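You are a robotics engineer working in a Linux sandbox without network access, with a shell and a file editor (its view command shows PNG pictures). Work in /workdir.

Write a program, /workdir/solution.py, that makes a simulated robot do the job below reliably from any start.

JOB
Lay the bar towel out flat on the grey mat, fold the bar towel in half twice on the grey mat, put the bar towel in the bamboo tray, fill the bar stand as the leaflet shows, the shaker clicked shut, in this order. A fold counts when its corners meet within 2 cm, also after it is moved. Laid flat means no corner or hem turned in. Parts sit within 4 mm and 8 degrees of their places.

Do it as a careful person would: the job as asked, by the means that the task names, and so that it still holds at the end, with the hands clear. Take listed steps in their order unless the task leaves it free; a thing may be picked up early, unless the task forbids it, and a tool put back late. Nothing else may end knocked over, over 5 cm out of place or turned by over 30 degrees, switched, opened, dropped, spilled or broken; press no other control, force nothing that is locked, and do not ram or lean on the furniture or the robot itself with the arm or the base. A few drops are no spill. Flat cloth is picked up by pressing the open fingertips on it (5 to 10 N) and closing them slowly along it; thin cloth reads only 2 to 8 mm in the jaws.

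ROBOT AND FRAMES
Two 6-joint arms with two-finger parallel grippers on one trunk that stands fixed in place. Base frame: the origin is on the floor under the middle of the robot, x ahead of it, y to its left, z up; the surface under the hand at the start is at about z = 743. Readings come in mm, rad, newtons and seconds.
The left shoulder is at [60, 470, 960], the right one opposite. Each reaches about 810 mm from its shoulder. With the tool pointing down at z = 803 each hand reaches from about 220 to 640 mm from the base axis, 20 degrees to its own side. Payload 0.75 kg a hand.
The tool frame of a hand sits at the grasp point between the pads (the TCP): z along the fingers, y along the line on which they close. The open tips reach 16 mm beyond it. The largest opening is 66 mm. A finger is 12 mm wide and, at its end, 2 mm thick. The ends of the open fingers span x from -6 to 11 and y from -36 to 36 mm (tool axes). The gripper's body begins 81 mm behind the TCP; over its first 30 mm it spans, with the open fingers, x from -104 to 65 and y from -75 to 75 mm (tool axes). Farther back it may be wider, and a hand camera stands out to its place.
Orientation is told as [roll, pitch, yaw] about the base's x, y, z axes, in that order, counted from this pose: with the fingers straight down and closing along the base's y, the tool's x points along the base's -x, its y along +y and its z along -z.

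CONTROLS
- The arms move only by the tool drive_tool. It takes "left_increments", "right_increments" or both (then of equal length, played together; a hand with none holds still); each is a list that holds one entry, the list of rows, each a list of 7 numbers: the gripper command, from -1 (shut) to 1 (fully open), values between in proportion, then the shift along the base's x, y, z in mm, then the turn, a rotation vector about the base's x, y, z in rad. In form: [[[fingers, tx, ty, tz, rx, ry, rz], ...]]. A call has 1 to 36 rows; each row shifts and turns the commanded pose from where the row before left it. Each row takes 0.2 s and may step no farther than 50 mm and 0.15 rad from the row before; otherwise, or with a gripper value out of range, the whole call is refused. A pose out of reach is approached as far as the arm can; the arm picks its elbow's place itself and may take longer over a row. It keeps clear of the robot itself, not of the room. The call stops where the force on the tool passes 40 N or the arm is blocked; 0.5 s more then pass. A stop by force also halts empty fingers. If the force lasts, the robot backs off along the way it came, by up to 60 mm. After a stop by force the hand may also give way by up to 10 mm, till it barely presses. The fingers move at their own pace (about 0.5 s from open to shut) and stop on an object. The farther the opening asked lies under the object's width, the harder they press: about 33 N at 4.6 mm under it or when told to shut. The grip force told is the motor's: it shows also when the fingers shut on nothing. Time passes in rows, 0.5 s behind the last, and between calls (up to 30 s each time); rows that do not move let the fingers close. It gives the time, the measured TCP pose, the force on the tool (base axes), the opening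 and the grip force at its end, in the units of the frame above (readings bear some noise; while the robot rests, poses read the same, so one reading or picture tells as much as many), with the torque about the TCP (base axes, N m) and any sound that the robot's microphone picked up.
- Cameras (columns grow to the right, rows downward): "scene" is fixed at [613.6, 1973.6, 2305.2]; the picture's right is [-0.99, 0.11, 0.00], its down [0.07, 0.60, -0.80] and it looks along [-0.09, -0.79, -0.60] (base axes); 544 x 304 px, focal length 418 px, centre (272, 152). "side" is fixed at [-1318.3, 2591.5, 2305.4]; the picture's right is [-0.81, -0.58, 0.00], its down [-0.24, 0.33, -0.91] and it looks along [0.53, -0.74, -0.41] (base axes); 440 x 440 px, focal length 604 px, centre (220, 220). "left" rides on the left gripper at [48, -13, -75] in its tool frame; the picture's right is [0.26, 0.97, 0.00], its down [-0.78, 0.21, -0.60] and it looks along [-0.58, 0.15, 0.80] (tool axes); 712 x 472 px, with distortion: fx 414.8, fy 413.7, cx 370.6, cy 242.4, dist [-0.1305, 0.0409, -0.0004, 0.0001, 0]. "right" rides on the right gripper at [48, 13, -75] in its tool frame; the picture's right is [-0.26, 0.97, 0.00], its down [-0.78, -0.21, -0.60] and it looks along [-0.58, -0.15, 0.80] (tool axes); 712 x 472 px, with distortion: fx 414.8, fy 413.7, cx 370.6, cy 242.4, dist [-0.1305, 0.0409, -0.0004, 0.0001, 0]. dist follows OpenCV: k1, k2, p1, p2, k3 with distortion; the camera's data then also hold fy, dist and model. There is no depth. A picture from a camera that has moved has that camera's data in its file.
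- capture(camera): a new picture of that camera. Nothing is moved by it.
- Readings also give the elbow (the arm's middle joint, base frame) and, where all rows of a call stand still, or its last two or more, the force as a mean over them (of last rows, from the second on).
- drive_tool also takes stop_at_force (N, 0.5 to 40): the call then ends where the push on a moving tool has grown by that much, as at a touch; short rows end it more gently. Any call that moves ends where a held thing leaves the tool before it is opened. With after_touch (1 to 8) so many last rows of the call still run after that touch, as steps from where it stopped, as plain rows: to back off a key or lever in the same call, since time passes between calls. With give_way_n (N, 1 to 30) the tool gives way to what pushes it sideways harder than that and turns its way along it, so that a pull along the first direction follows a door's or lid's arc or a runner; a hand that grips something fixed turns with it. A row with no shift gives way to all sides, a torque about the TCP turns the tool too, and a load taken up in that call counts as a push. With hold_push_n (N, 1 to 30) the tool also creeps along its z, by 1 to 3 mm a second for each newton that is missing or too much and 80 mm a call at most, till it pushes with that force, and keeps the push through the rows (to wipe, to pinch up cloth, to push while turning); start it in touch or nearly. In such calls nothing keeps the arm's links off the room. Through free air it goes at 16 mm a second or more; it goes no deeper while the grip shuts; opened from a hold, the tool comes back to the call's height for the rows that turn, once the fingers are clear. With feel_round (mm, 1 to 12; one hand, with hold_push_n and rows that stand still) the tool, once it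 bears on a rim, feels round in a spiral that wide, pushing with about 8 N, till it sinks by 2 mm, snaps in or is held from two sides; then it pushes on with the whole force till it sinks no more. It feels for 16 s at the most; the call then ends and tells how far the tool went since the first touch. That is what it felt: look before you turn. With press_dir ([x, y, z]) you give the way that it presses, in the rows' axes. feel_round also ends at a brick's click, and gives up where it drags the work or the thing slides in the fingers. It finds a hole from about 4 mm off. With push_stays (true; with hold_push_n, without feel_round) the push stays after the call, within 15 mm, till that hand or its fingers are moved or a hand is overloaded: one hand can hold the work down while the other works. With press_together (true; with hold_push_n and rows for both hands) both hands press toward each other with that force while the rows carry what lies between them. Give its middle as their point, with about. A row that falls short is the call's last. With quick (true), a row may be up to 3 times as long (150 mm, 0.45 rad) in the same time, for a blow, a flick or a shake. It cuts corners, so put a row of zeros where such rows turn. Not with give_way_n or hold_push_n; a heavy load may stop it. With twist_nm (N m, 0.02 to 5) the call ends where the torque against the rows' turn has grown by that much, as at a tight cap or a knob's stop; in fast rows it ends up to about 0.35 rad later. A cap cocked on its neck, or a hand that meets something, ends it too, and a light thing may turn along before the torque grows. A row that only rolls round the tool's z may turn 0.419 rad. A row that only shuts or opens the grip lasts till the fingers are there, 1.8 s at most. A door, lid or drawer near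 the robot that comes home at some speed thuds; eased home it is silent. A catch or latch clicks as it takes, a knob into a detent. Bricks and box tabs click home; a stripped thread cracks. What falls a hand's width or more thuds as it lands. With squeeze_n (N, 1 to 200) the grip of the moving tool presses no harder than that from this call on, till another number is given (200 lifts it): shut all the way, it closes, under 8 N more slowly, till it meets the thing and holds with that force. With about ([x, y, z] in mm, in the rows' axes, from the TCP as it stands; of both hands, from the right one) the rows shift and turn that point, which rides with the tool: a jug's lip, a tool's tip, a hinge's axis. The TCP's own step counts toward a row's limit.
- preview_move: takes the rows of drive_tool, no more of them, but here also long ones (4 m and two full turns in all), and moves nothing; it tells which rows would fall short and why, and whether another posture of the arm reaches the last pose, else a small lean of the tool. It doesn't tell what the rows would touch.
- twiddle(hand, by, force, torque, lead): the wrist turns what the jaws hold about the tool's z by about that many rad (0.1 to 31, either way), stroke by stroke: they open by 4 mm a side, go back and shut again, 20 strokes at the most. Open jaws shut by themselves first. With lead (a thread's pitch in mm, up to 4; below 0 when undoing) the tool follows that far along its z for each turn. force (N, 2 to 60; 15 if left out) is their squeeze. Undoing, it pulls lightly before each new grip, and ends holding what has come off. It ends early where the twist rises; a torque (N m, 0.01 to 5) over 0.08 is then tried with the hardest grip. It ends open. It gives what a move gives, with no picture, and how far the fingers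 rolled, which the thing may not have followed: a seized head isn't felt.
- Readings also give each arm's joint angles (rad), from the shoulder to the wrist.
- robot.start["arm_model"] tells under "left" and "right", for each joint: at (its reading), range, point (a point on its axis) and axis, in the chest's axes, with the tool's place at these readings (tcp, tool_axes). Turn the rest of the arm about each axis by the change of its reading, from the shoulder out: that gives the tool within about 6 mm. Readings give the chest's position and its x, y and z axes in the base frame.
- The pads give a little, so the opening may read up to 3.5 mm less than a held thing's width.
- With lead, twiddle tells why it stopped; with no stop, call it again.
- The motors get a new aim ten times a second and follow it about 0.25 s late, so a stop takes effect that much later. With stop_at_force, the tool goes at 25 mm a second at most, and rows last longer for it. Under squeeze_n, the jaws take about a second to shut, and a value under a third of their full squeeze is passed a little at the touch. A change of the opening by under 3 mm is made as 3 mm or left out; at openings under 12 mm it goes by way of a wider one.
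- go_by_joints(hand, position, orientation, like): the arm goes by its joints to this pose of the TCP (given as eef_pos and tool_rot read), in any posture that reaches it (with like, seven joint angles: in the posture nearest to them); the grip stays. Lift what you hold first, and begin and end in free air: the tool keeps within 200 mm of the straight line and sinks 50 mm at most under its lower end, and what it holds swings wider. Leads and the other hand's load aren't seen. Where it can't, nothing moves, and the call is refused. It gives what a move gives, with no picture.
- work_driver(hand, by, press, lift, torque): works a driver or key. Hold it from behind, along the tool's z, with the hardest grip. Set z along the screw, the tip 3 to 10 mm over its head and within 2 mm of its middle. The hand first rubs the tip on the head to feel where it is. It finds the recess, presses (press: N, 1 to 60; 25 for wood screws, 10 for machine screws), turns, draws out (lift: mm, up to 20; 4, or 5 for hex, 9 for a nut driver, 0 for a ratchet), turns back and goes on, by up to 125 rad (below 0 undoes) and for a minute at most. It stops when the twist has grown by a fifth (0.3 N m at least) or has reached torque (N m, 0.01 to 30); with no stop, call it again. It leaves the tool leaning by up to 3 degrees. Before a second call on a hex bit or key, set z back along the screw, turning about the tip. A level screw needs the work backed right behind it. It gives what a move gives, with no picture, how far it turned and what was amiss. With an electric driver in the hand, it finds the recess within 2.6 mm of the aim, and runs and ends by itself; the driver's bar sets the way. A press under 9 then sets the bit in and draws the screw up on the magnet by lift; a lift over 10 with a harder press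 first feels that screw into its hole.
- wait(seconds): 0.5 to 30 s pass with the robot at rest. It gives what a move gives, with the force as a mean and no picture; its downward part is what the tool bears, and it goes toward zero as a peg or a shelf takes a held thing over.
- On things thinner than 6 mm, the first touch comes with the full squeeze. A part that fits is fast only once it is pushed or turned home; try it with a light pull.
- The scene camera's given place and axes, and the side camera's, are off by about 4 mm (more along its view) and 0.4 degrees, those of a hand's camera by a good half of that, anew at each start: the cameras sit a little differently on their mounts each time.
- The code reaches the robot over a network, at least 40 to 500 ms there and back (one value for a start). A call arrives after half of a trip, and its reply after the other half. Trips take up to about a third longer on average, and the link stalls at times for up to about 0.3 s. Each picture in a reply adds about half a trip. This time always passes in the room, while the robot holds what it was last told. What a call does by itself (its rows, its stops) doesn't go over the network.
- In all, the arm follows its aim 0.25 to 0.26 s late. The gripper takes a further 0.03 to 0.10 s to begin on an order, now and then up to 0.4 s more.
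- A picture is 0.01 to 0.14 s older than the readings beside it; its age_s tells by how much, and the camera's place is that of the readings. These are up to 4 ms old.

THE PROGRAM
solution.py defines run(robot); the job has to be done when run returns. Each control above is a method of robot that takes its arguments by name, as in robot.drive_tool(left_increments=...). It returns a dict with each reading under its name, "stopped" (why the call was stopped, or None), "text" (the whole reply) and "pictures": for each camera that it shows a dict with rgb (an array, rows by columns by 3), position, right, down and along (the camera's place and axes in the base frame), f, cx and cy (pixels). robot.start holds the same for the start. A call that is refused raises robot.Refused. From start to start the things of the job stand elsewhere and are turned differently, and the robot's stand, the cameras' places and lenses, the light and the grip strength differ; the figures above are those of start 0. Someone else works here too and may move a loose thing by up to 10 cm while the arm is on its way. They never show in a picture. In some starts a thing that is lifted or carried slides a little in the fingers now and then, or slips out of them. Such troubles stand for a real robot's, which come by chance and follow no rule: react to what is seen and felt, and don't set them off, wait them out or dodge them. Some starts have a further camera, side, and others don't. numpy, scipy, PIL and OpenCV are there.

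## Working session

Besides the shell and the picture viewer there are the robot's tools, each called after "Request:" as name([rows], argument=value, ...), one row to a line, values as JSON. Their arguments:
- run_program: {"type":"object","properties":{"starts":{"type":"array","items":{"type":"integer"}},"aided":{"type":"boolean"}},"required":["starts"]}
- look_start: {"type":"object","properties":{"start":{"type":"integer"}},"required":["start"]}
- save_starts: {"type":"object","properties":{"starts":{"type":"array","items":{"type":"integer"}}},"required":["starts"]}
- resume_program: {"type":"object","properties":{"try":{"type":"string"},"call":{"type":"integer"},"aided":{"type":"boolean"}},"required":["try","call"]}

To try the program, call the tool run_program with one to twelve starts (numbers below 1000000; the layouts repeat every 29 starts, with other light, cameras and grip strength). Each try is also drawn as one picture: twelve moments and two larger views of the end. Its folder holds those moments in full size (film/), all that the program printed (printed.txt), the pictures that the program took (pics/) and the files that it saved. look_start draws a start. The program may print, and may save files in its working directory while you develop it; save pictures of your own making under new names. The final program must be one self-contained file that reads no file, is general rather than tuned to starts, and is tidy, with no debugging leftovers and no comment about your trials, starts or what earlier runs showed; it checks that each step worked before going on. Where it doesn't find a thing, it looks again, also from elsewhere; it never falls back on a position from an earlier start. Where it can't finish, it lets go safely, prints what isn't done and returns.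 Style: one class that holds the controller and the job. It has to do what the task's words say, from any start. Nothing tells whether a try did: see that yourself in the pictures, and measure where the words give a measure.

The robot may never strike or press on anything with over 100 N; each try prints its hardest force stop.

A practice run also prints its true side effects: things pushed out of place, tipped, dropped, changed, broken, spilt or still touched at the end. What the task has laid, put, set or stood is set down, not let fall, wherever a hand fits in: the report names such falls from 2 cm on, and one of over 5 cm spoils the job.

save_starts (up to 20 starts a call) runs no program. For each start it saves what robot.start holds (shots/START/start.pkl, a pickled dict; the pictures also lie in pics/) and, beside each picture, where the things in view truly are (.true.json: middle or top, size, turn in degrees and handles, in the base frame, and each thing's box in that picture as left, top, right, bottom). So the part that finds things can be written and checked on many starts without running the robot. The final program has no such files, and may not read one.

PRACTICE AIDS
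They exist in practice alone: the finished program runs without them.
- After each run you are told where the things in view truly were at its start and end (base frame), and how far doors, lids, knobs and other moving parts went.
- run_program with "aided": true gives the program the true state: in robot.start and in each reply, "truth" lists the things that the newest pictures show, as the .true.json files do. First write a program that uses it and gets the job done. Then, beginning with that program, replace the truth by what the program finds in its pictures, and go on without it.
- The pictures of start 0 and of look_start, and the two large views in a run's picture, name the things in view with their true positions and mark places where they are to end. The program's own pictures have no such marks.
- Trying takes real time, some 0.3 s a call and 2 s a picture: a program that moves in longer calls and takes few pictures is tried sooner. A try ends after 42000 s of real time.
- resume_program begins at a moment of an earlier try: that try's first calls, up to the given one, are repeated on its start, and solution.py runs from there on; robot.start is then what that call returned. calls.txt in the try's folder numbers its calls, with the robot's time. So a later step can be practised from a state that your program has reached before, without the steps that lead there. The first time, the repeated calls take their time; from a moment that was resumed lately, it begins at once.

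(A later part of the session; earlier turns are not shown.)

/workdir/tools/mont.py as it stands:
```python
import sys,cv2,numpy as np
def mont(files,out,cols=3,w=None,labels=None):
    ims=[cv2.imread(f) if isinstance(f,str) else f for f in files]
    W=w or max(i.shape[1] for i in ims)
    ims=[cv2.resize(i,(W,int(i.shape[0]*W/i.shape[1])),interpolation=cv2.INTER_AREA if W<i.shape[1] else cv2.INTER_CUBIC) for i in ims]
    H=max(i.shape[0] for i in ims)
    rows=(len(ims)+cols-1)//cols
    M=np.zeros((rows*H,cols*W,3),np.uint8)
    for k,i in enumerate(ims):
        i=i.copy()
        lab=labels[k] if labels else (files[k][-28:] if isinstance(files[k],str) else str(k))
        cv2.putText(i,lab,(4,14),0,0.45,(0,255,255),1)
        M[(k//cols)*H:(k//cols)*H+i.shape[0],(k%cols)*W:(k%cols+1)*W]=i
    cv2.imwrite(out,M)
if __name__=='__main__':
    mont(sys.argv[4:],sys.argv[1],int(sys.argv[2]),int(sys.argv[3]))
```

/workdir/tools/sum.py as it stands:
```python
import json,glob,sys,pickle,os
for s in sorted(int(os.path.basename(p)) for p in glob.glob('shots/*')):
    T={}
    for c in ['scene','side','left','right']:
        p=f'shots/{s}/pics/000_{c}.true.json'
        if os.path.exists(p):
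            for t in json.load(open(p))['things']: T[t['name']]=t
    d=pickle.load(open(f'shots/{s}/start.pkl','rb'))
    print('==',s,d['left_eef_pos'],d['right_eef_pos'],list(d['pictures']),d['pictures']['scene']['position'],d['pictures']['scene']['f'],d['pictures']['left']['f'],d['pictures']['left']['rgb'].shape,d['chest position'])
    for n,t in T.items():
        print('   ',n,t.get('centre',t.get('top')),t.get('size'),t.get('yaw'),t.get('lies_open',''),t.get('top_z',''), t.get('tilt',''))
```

View /workdir/view/a.jpg

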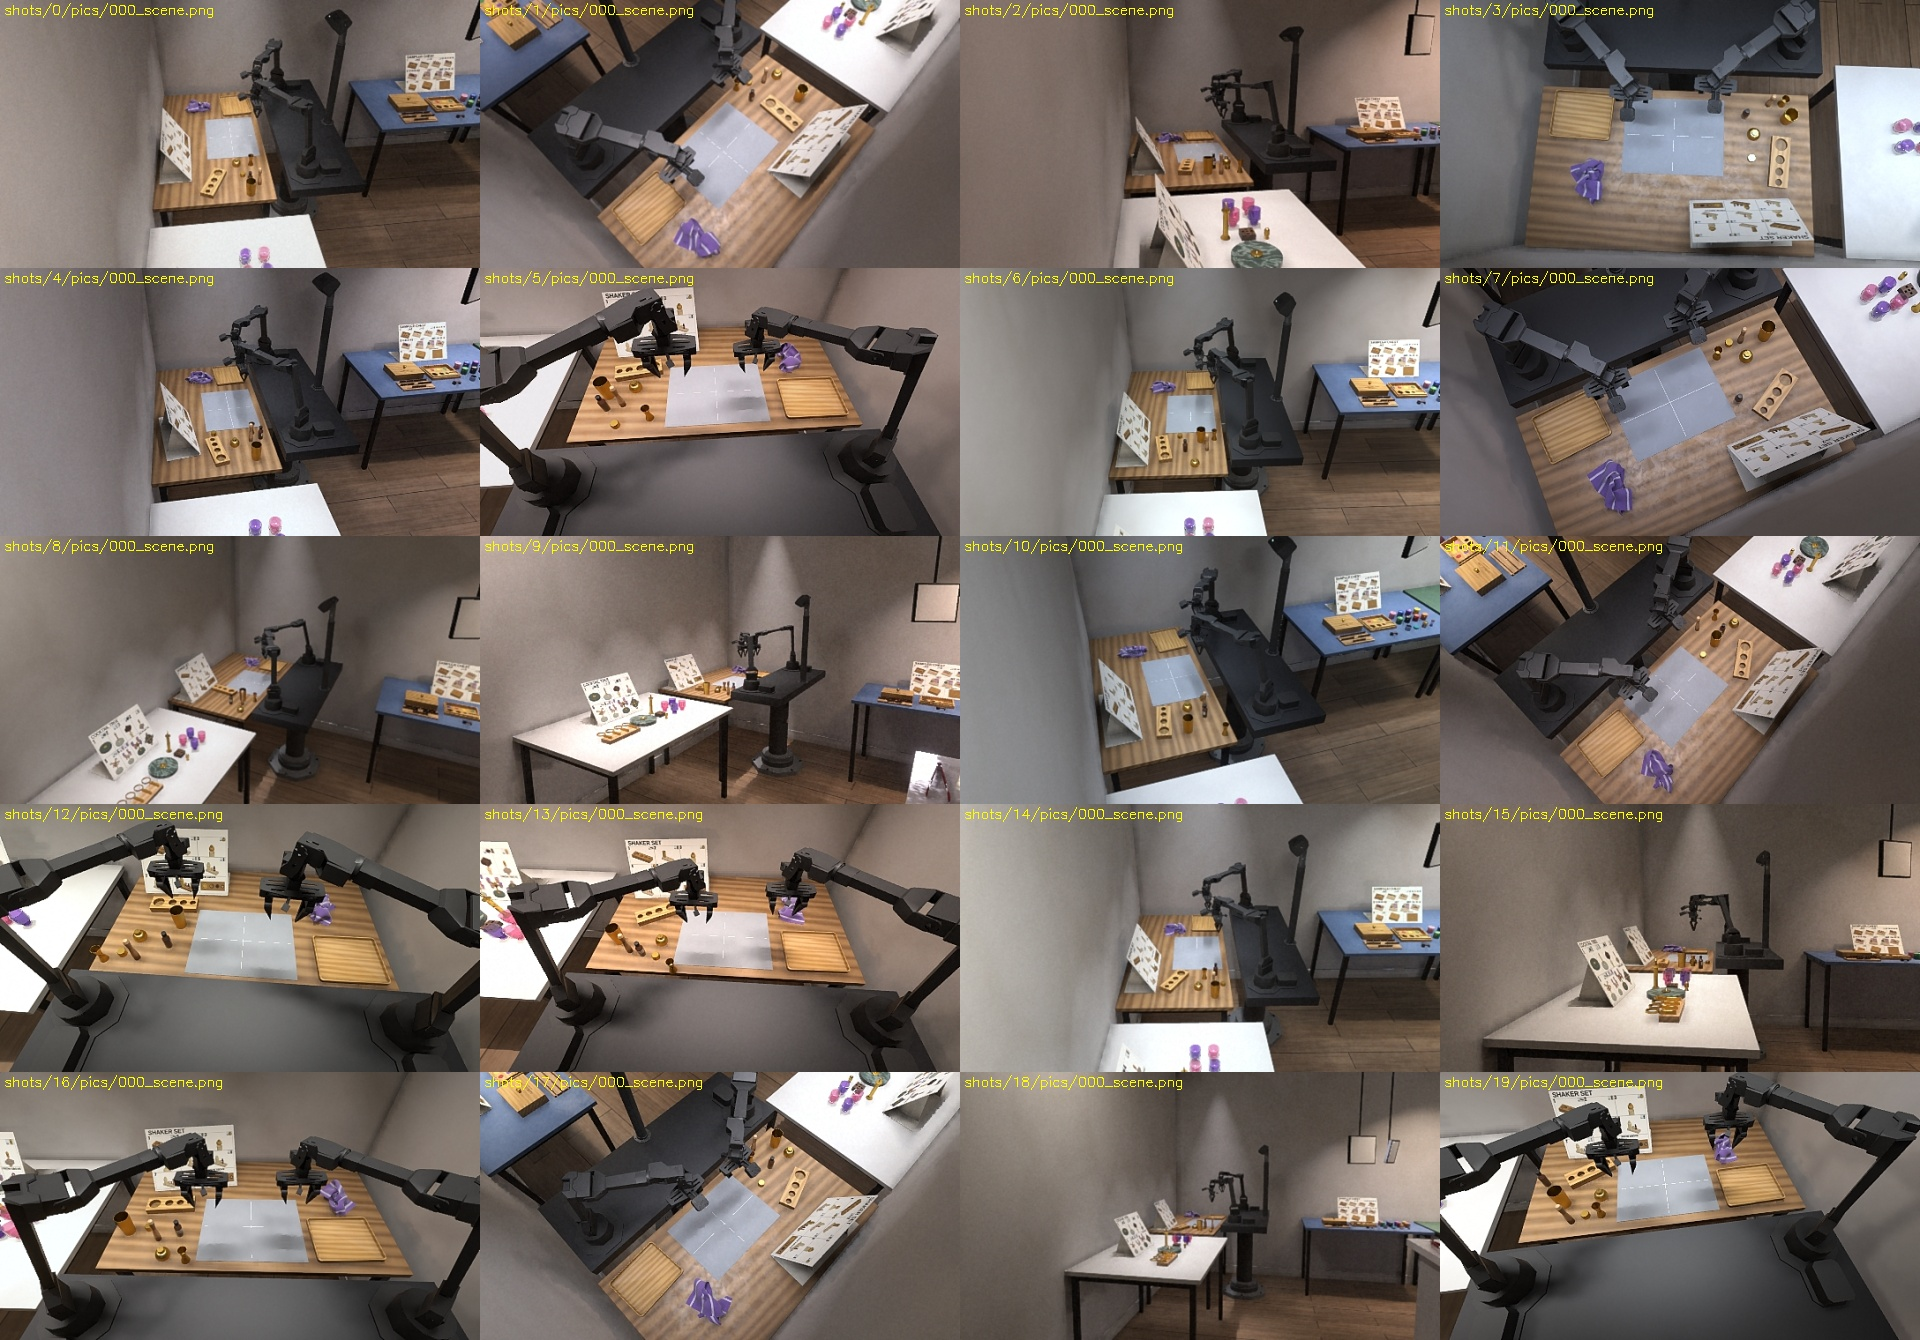

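View /workdir/view/b.jpg

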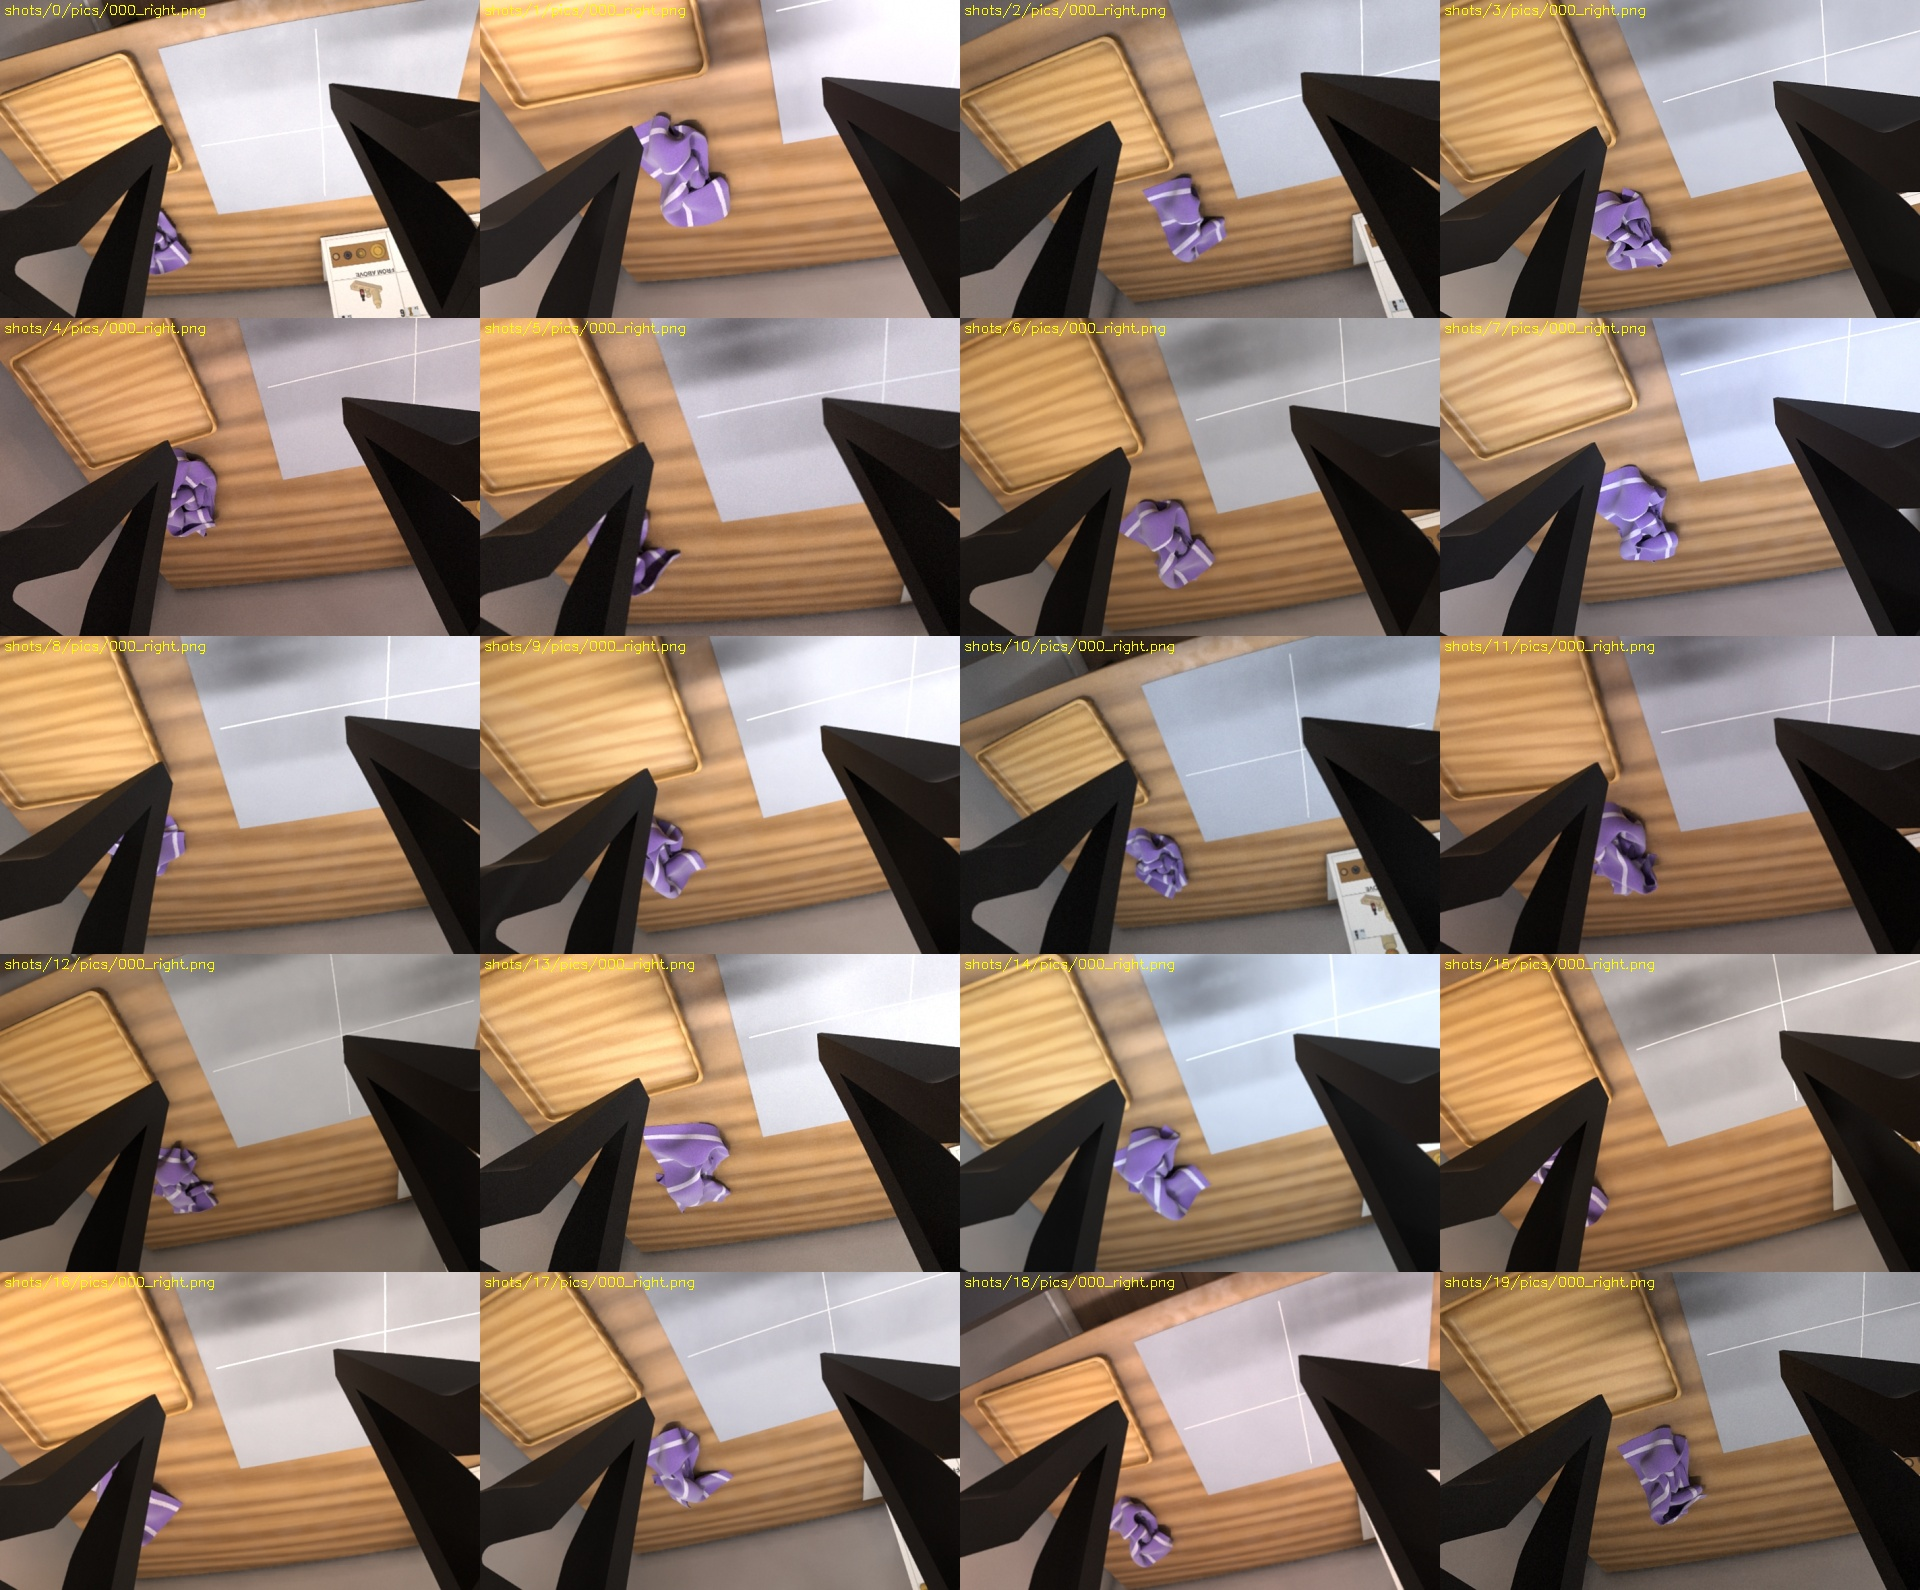

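View /workdir/view/c.jpg

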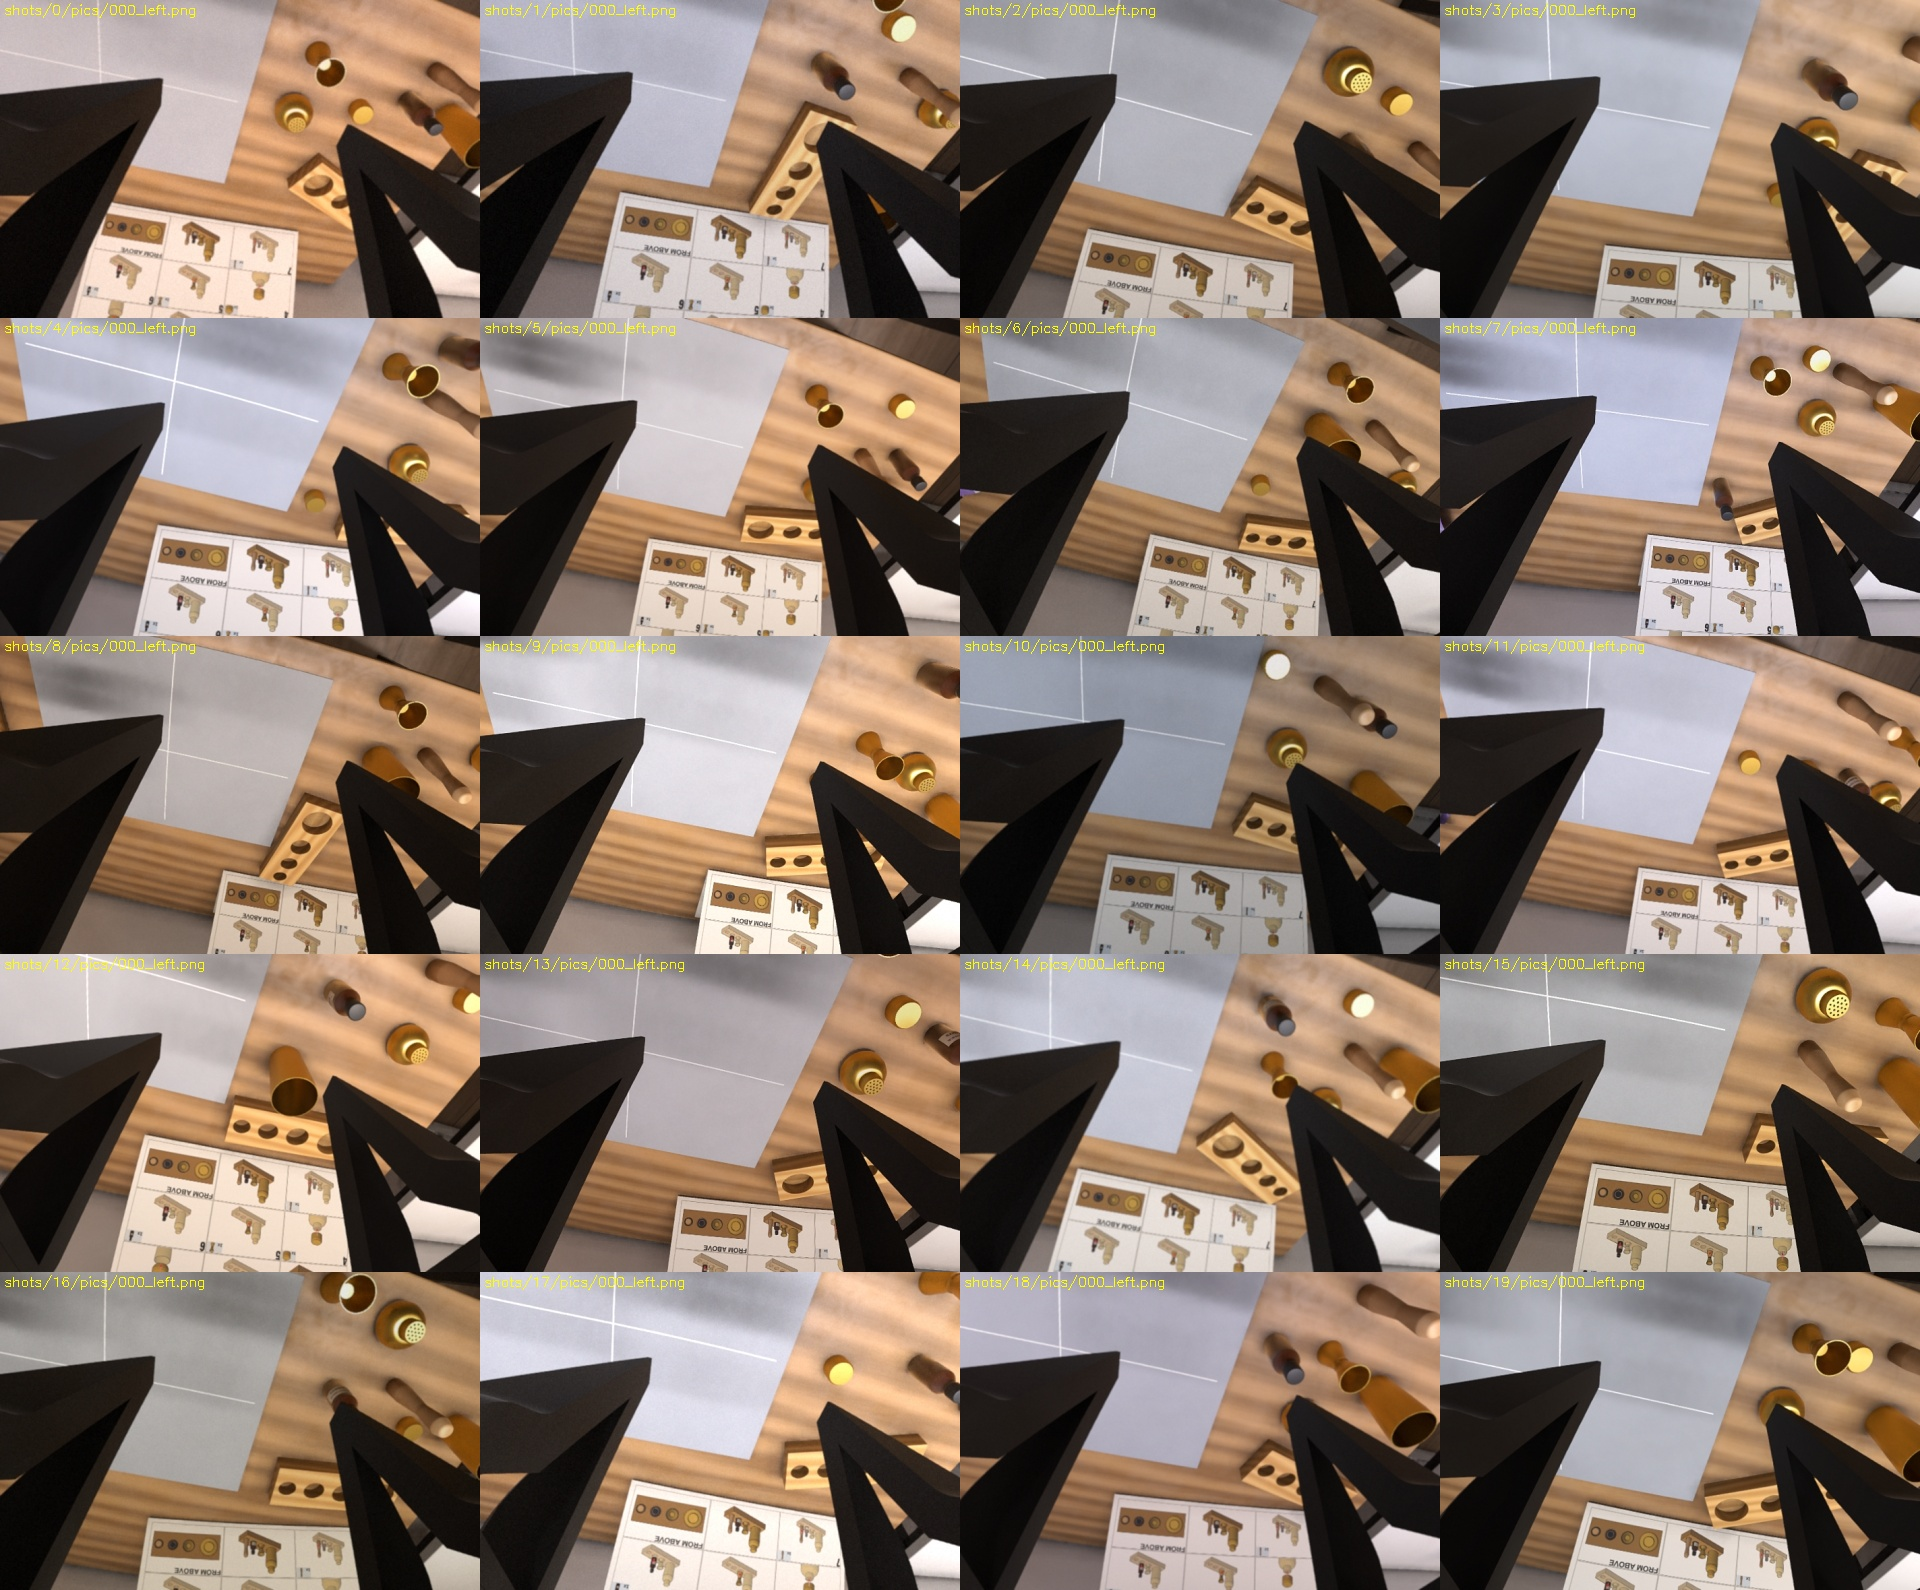

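```bash
cd /workdir
cat > solution.py <<'E'
import numpy as np, pickle, os, time
from scipy.spatial.transform import Rotation as Rot
R0=np.diag([-1.,1,-1])
def rpy(r,p,y): return Rot.from_euler('xyz',[r,p,y]).as_matrix()@R0
def run(robot):
    print(os.getcwd())
    s=robot.start
    print(s.get('truth'))
    cmd={h:[np.array(s[h+'_eef_pos']),rpy(*s[h+'_tool_rot'])] for h in('left','right')}
    def go(h,p,R,g=1):
        d=np.array(p)-cmd[h][0]; r=Rot.from_matrix(R@cmd[h][1].T).as_rotvec()
        n=int(max(np.linalg.norm(d)/35,np.linalg.norm(r)/0.12))+1
        t=time.time()
        o=robot.drive_tool(**{h+'_increments':[[[g,*(d/n),*(r/n)]]*n]})
        cmd[h]=[np.array(p,float),R]
        print('GO',h,p,n,round(time.time()-t,2),list(o.get('pictures',{})),o['time'],o[h+'_eef_pos'],o[h+'_tool_rot'],o[h+'_contact_force'],o['stopped'])
        return o
    o=go('left',[450,200,1000],rpy(0,-0.5,-0.2))
    print(o['text']); print([k for k in o])
    t=time.time();o=robot.capture(camera='left');print(time.time()-t); print(o['text']); print([k for k in o])
    for p in ([560,200,1000],[620,130,960],[620,300,960],[620,130,1050],[620,300,1050]):
        go('left',p,rpy(0,-0.7,-0.2)); robot.capture(camera='left')
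    go('left',[450,200,1050],rpy(0,0,0))
    for i in range(3): go('left',[450,200,1050],rpy(0,0,0))
    go('left',[400,350,1000],rpy(0,0.3,0)); robot.capture(camera='left')
    go('left',[400,350,1000],rpy(0,0.3,0),-1); robot.capture(camera='left')
    go('right',[400,-30,1100],rpy(0,0.3,0),-1); robot.capture(camera='right')
    o=robot.preview_move(left_increments=[[[1,500,0,0,0,0,0]]]); print(o)
E
```

```text
(no output)
```

Request:
run_program(starts=[0], aided=true)

```text
start 0: the program ran to its end; ended at 31 s after 23 calls; force stops 0; side effects: none; picture: runs/002_start0/film.png
truly, at the start (base frame, mm): bar towel middle [674.0, -397.0, 763.0], its own corners [[721.0, -451.0, 752.0], [776.0, -385.0, 743.0], [745.0, -347.0, 758.0], [612.0, -490.0, 741.0]], 19% lying open; grey mat top [456.0, -30.0, 743.0], turned -90.0 degrees; towel tray top [392.0, -413.0, 746.0], turned -86.0 degrees; bamboo bar stand middle [597.0, 416.0, 755.0], turned 65.0 degrees; gold shaker tin middle [389.0, 514.0, 790.0], turned -4.0 degrees; gold jigger middle [357.0, 265.0, 777.0], turned -46.0 degrees; small bitters bottle middle [382.0, 429.0, 785.0], turned 95.0 degrees; wooden muddler middle [327.0, 443.0, 802.0], turned -121.0 degrees; gold strainer dome middle [447.0, 260.0, 764.0], turned -162.0 degrees; gold shaker cap middle [418.0, 361.0, 751.0], turned 12.0 degrees
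truly, at the end (base frame, mm): bar towel middle [674.0, -397.0, 763.0], its own corners [[721.0, -451.0, 752.0], [776.0, -385.0, 743.0], [745.0, -347.0, 758.0], [612.0, -490.0, 741.0]], 19% lying open; grey mat top [456.0, -30.0, 743.0], turned -90.0 degrees; towel tray top [392.0, -413.0, 746.0], turned -86.0 degrees; bamboo bar stand middle [597.0, 416.0, 755.0], turned 65.0 degrees; gold shaker tin middle [389.0, 514.0, 790.0], turned -4.0 degrees; gold jigger middle [357.0, 265.0, 777.0], turned -46.0 degrees; small bitters bottle middle [382.0, 429.0, 785.0], turned 95.0 degrees; wooden muddler middle [327.0, 443.0, 802.0], turned -121.0 degrees; gold strainer dome middle [447.0, 260.0, 764.0], turned -162.0 degrees; gold shaker cap middle [418.0, 361.0, 751.0], turned 12.0 degrees
9] [-0.007, -0.005, 0.002] [-6.4, 4.0, -3.3] None
GO left [450, 200, 1050] 1 0.7 [] 21.5 [451.3, 203.9, 1049.9] [-0.007, -0.005, 0.002] [-6.1, 4.2, -3.3] None
GO left [450, 200, 1050] 1 0.76 [] 22.6 [451.3, 203.9, 1049.9] [-0.007, -0.005, 0.002] [-6.1, 4.0, -3.0] None
GO left [400, 350, 1000] 5 1.22 [] 24.7 [400.6, 349.6, 992.7] [-0.002, 0.314, 0.002] [6.3, -0.7, 0.7] None
GO left [400, 350, 1000] 1 1.1 [] 27.2 [398.9, 350.9, 993.4] [-0.002, 0.319, 0.002] [3.4, -1.3, 0.6] None
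GO right [400, -30, 1100] 5 1.25 [] 29.8 [341.4, -65.8, 1084.7] [0.004, 0.168, 0.0] [-3.0, -4.4, -3.1] None
{'stopped': None, 'text': 'left hand would fall short: row 1 (row 1: joint 5 at its end (1 is at the shoulder); short by 350.0 mm and 0.0 rad; no clear posture reaches the last pose from here)', 'left hand would fall short': 'row 1 (row 1: joint 5 at its end (1 is at the shoulder); short by 350.0 mm and 0.0 rad; no clear posture reaches the last pose from here)', 'truth': [{'name': 'bar towel', 'centre': [674.0, -397.0, 763.0], 'corners': [[745.0, -347.0, 758.0], [578.0, -377.0, 754.0], [612.0, -490.0, 741.0], [776.0, -385.0, 743.0]], 'top_z': 810.0, 'own_corners': [[721.0, -451.0, 752.0], [776.0, -385.0, 743.0], [745.0, -347.0, 758.0], [612.0, -490.0, 741.0]], 'lies_open': 0.19}, {'name': 'grey mat', 'top': [456.0, -30.0, 743.0], 'size': [440.0, 340.0], 'yaw': -90.0}, {'name': 'towel tray', 'top': [392.0, -413.0, 746.0], 'size': [253.0, 203.0], 'yaw': -86.0}, {'name': 'bamboo bar stand', 'centre': [597.0, 416.0, 755.0], 'size': [220.0, 80.0, 30.0], 'yaw': 65.0, 'tilt': 0, 'foot_top_z': [740.0, 770.0]}, {'name': 'gold shaker tin', 'centre': [389.0, 514.0, 790.0], 'size': [58.0, 58.0, 100.0], 'yaw': -4.0, 'tilt': 0, 'foot_top_z': [740.0, 840.0]}, {'name': 'gold jigger', 'centre': [357.0, 265.0, 777.0], 'size': [36.0, 34.0, 74.0], 'yaw': -46.0, 'tilt': 0, 'foot_top_z': [740.0, 814.0]}, {'name': 'small bitters bottle', 'centre': [382.0, 429.0, 785.0], 'size': [31.0, 31.0, 90.0], 'yaw': 95.0, 'tilt': 0, 'foot_top_z': [740.0, 830.0]}, {'name': 'wooden muddler', 'centre': [327.0, 443.0, 802.0], 'size': [26.0, 26.0, 125.0], 'yaw': -121.0, 'tilt': 0, 'foot_top_z': [740.0, 865.0]}, {'name': 'gold strainer dome', 'centre': [447.0, 260.0, 764.0], 'size': [58.0, 58.0, 49.0], 'yaw':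 -162.0, 'tilt': 0, 'foot_top_z': [740.0, 789.0]}, {'name': 'gold shaker cap', 'centre': [418.0, 361.0, 751.0], 'size': [34.0, 34.0, 23.0], 'yaw': 12.0, 'tilt': 0, 'foot_top_z': [740.0, 763.0]}], 'pictures': {}}
```

```bash
cd /workdir; ls -R runs | head -60; cut -c1-700 runs/002_start0/printed.txt; cat runs/002_start0/calls.txt | cut -c1-200
```

```text
runs:
002_start0

runs/002_start0:
calls.txt
film
film.png
pics
printed.txt
solution.py

runs/002_start0/film:
00_0s.png
01_5s.png
02_5s.png
03_10s.png
04_10s.png
05_16s.png
06_16s.png
07_21s.png
08_21s.png
09_27s.png
10_27s.png
11_31s.png

runs/002_start0/pics:
000_left.json
000_left.png
000_right.json
000_right.png
000_scene.json
000_scene.png
000_side.json
000_side.png
002_left.json
002_left.png
004_left.json
004_left.png
007_left.json
007_left.png
009_left.json
009_left.png
012_left.json
012_left.png
015_left.json
015_left.png
022_left.json
022_left.png
025_left.json
025_left.png
027_right.json
027_right.png
/workdir/runs/002_start0
[{'name': 'bar towel', 'centre': [674.0, -397.0, 763.0], 'corners': [[745.0, -347.0, 758.0], [578.0, -377.0, 754.0], [612.0, -490.0, 741.0], [776.0, -385.0, 743.0]], 'top_z': 810.0, 'own_corners': [[721.0, -451.0, 752.0], [776.0, -385.0, 743.0], [745.0, -347.0, 758.0], [612.0, -490.0, 741.0]], 'lies_open': 0.19}, {'name': 'grey mat', 'top': [456.0, -30.0, 743.0], 'size': [440.0, 340.0], 'yaw': -90.0}, {'name': 'towel tray', 'top': [392.0, -413.0, 746.0], 'size': [253.0, 203.0], 'yaw': -86.0}, {'name': 'bamboo bar stand', 'centre': [597.0, 416.0, 755.0], 'size': [220.0, 80.0, 30.0], 'yaw': 65.0, 'tilt': 0, 'foot_top_z': [740.0, 770.0]}, {'name': 'gold shaker tin', 'centre': [389.0, 514.0, 790
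GO left [450, 200, 1000] 5 1.03 [] 1.9 [449.3, 199.4, 995.2] [0.002, -0.48, -0.206] [4.1, -3.2, 0.1] None
time: 1.9
left_eef_pos: [449.3, 199.4, 995.2]
left_tool_rot: [0.002, -0.48, -0.206]
left_contact_force: [4.1, -3.2, 0.1]
left_wrist_torque: [0.02, 0.09, 0.06]
left_finger_gap: 66.0
left_grasp_force: 0.1
left_joint angles: [0.7, 0.14, 0.0, 1.688, -0.283, 0.906, 0.623]
left_elbow: [136.8, 405.1, 1249.0]
right_eef_pos: [269.1, -107.8, 1062.0]
right_tool_rot: [-0.011, 0.007, 0.0]
right_contact_force: [-0.2, -1.6, -0.9]
right_wrist_torque: [0.08, 0.02, 0.01]
right_finger_gap: 66.0
right_grasp_force: 0.1
right_joint angles: [1.047, 0.213, 0.0, 1.286, 0.0, 1.655, 1.045]
right_elbow: [120.8, -364.9, 1241.2]
left joints allow a turn about the tool's z of: [3.665, -2.443]
chest position: [-0.0, -0.1, 960.1]
chest axes: [[1.0, 0.0, 0.0], [0.0, 1.0, 0.0], [0.0, 0.0, 1.0]]
['stopped', 'text', 'time', 'left_eef_pos', 'left_tool_rot', 'left_contact_force', 'left_wrist_torque', 'left_finger_gap', 'left_grasp_force', 'left_joint angles', 'left_elbow', 'right_eef_pos', 'right_tool_rot', 'right_contact_force', 'right_wrist_torque', 'right_finger_gap', 'right_grasp_force', 'right_joint angles', 'right_elbow', "left joints allow a turn about the tool's z of", 'chest position', 'chest axes', 'truth', 'pictures']
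1.384925365447998
taken
['stopped', 'text', 'taken', 'truth', 'pictures']
GO left [560, 200, 1000] 4 1.14 [] 4.5 [554.8, 202.3, 995.6] [-0.011, -0.688, -0.2] [-4.5, 3.0, -0.3] None
GO left [620, 130, 960] 3 1.1 [] 6.9 [618.3, 133.1, 957.5] [-0.007, -0.693, -0.202] [-5.8, 4.4, -0.6] None
GO left [620, 300, 960] 5 1.35 [] 9.8 [618.2, 297.5, 942.4] [-0.007, -0.661, -0.206] [6.3, -2.8, -0.5] None
GO left [620, 130, 1050] 6 1.59 [] 12.8 [619.3, 131.2, 1045.7] [-0.009, -0.693, -0.208] [-7.5, 5.1, -1.7] None
GO left [620, 300, 1050] 5 1.36 [] 15.7 [624.0, 299.4, 1029.9] [-0.007, -0.662, -0.204] [7.0, -1.7, 0.9] None
GO left [450, 200, 1050] 7 1.59 [] 19.0 [452.4, 204.3, 1049.7] [-0.007, -0.009, 0.002] [-6.5, 3.9, -3.1] None
GO left [450, 200, 1050] 1 0.77 [] 20.3 [451.3, 203.9, 1049.9] [-0.007, -0.005, 0.002] [-6.4, 4.0, -3.3] None
GO left [450, 200, 1050] 1 0.7 [] 21.5 [451.3, 203.9, 1049.9] [-0.007, -0.005, 0.002] [-6.1, 4.2, -3.3] None
GO left [450, 200, 1050] 1 0.76 [] 22.6 [451.3, 203.9, 1049.9] [-0.007, -0.005, 0.002] [-6.1, 4.0, -3.0] None
GO left [400, 350, 1000] 5 1.22 [] 24.7 [400.6, 349.6, 992.7] [-0.002, 0.314, 0.002] [6.3, -0.7, 0.7] None
GO left [400, 350, 1000] 1 1.1 [] 27.2 [398.9, 350.9, 993.4] [-0.002, 0.319, 0.002] [3.4, -1.3, 0.6] None
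GO right [400, -30, 1100] 5 1.25 [] 29.8 [341.4, -65.8, 1084.7] [0.004, 0.168, 0.0] [-3.0, -4.4, -3.1] None
{'stopped': None, 'text': 'left hand would fall short: row 1 (row 1: joint 5 at its end (1 is at the shoulder); short by 350.0 mm and 0.0 rad; no clear posture reaches the last pose from here)', 'left hand would fall short': 'row 1 (row 1: joint 5 at its end (1 is at the shoulder); short by 350.0 mm and 0.0 rad; no clear posture reaches the last pose from here)', 'truth': [{'name': 'bar towel', 'centre': [674.0, -397.0, 763.0], 'corners': [[745.0, -347.0, 758.0], [578.0, -377.0, 754.0], [612.0, -490.0, 741.0], [776.0, -385.0, 743.0]], 'top_z': 810.0, 'own_corners': [[721.0, -451.0, 752.0], [776.0, -385.0, 743.0], [745.0, -347.0, 758.0], [612.0, -490.0, 741.0]], 'lies_open': 0.19}, {'name': '
1 1.9 s drive_tool
2 2.4 s capture
3 4.5 s drive_tool
4 5.1 s capture
5 6.9 s drive_tool
6 7.5 s capture
7 9.8 s drive_tool
8 10.3 s capture
9 12.8 s drive_tool
10 13.4 s capture
11 15.7 s drive_tool
12 16.2 s capture
13 19.0 s drive_tool
14 20.3 s drive_tool
15 21.5 s drive_tool
16 22.6 s drive_tool
17 24.7 s drive_tool
18 25.3 s capture
19 27.2 s drive_tool
20 27.8 s capture
21 29.8 s drive_tool
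22 30.2 s capture
23 31.0 s preview_move
```

```bash
cd /workdir; python3 -c "
import sys;sys.path.insert(0,'tools')
from mont import *
P='runs/002_start0/pics/'
mont([cv2.imread(P+f+'_left.png')[::-1,::-1] for f in ['002','004','007','009','012','015']],'view/a.jpg',2,900)
mont([P+'022_left.png',P+'025_left.png',P+'027_right.png'],'view/b.jpg',3,650)
"
```

```text
(no output)
```

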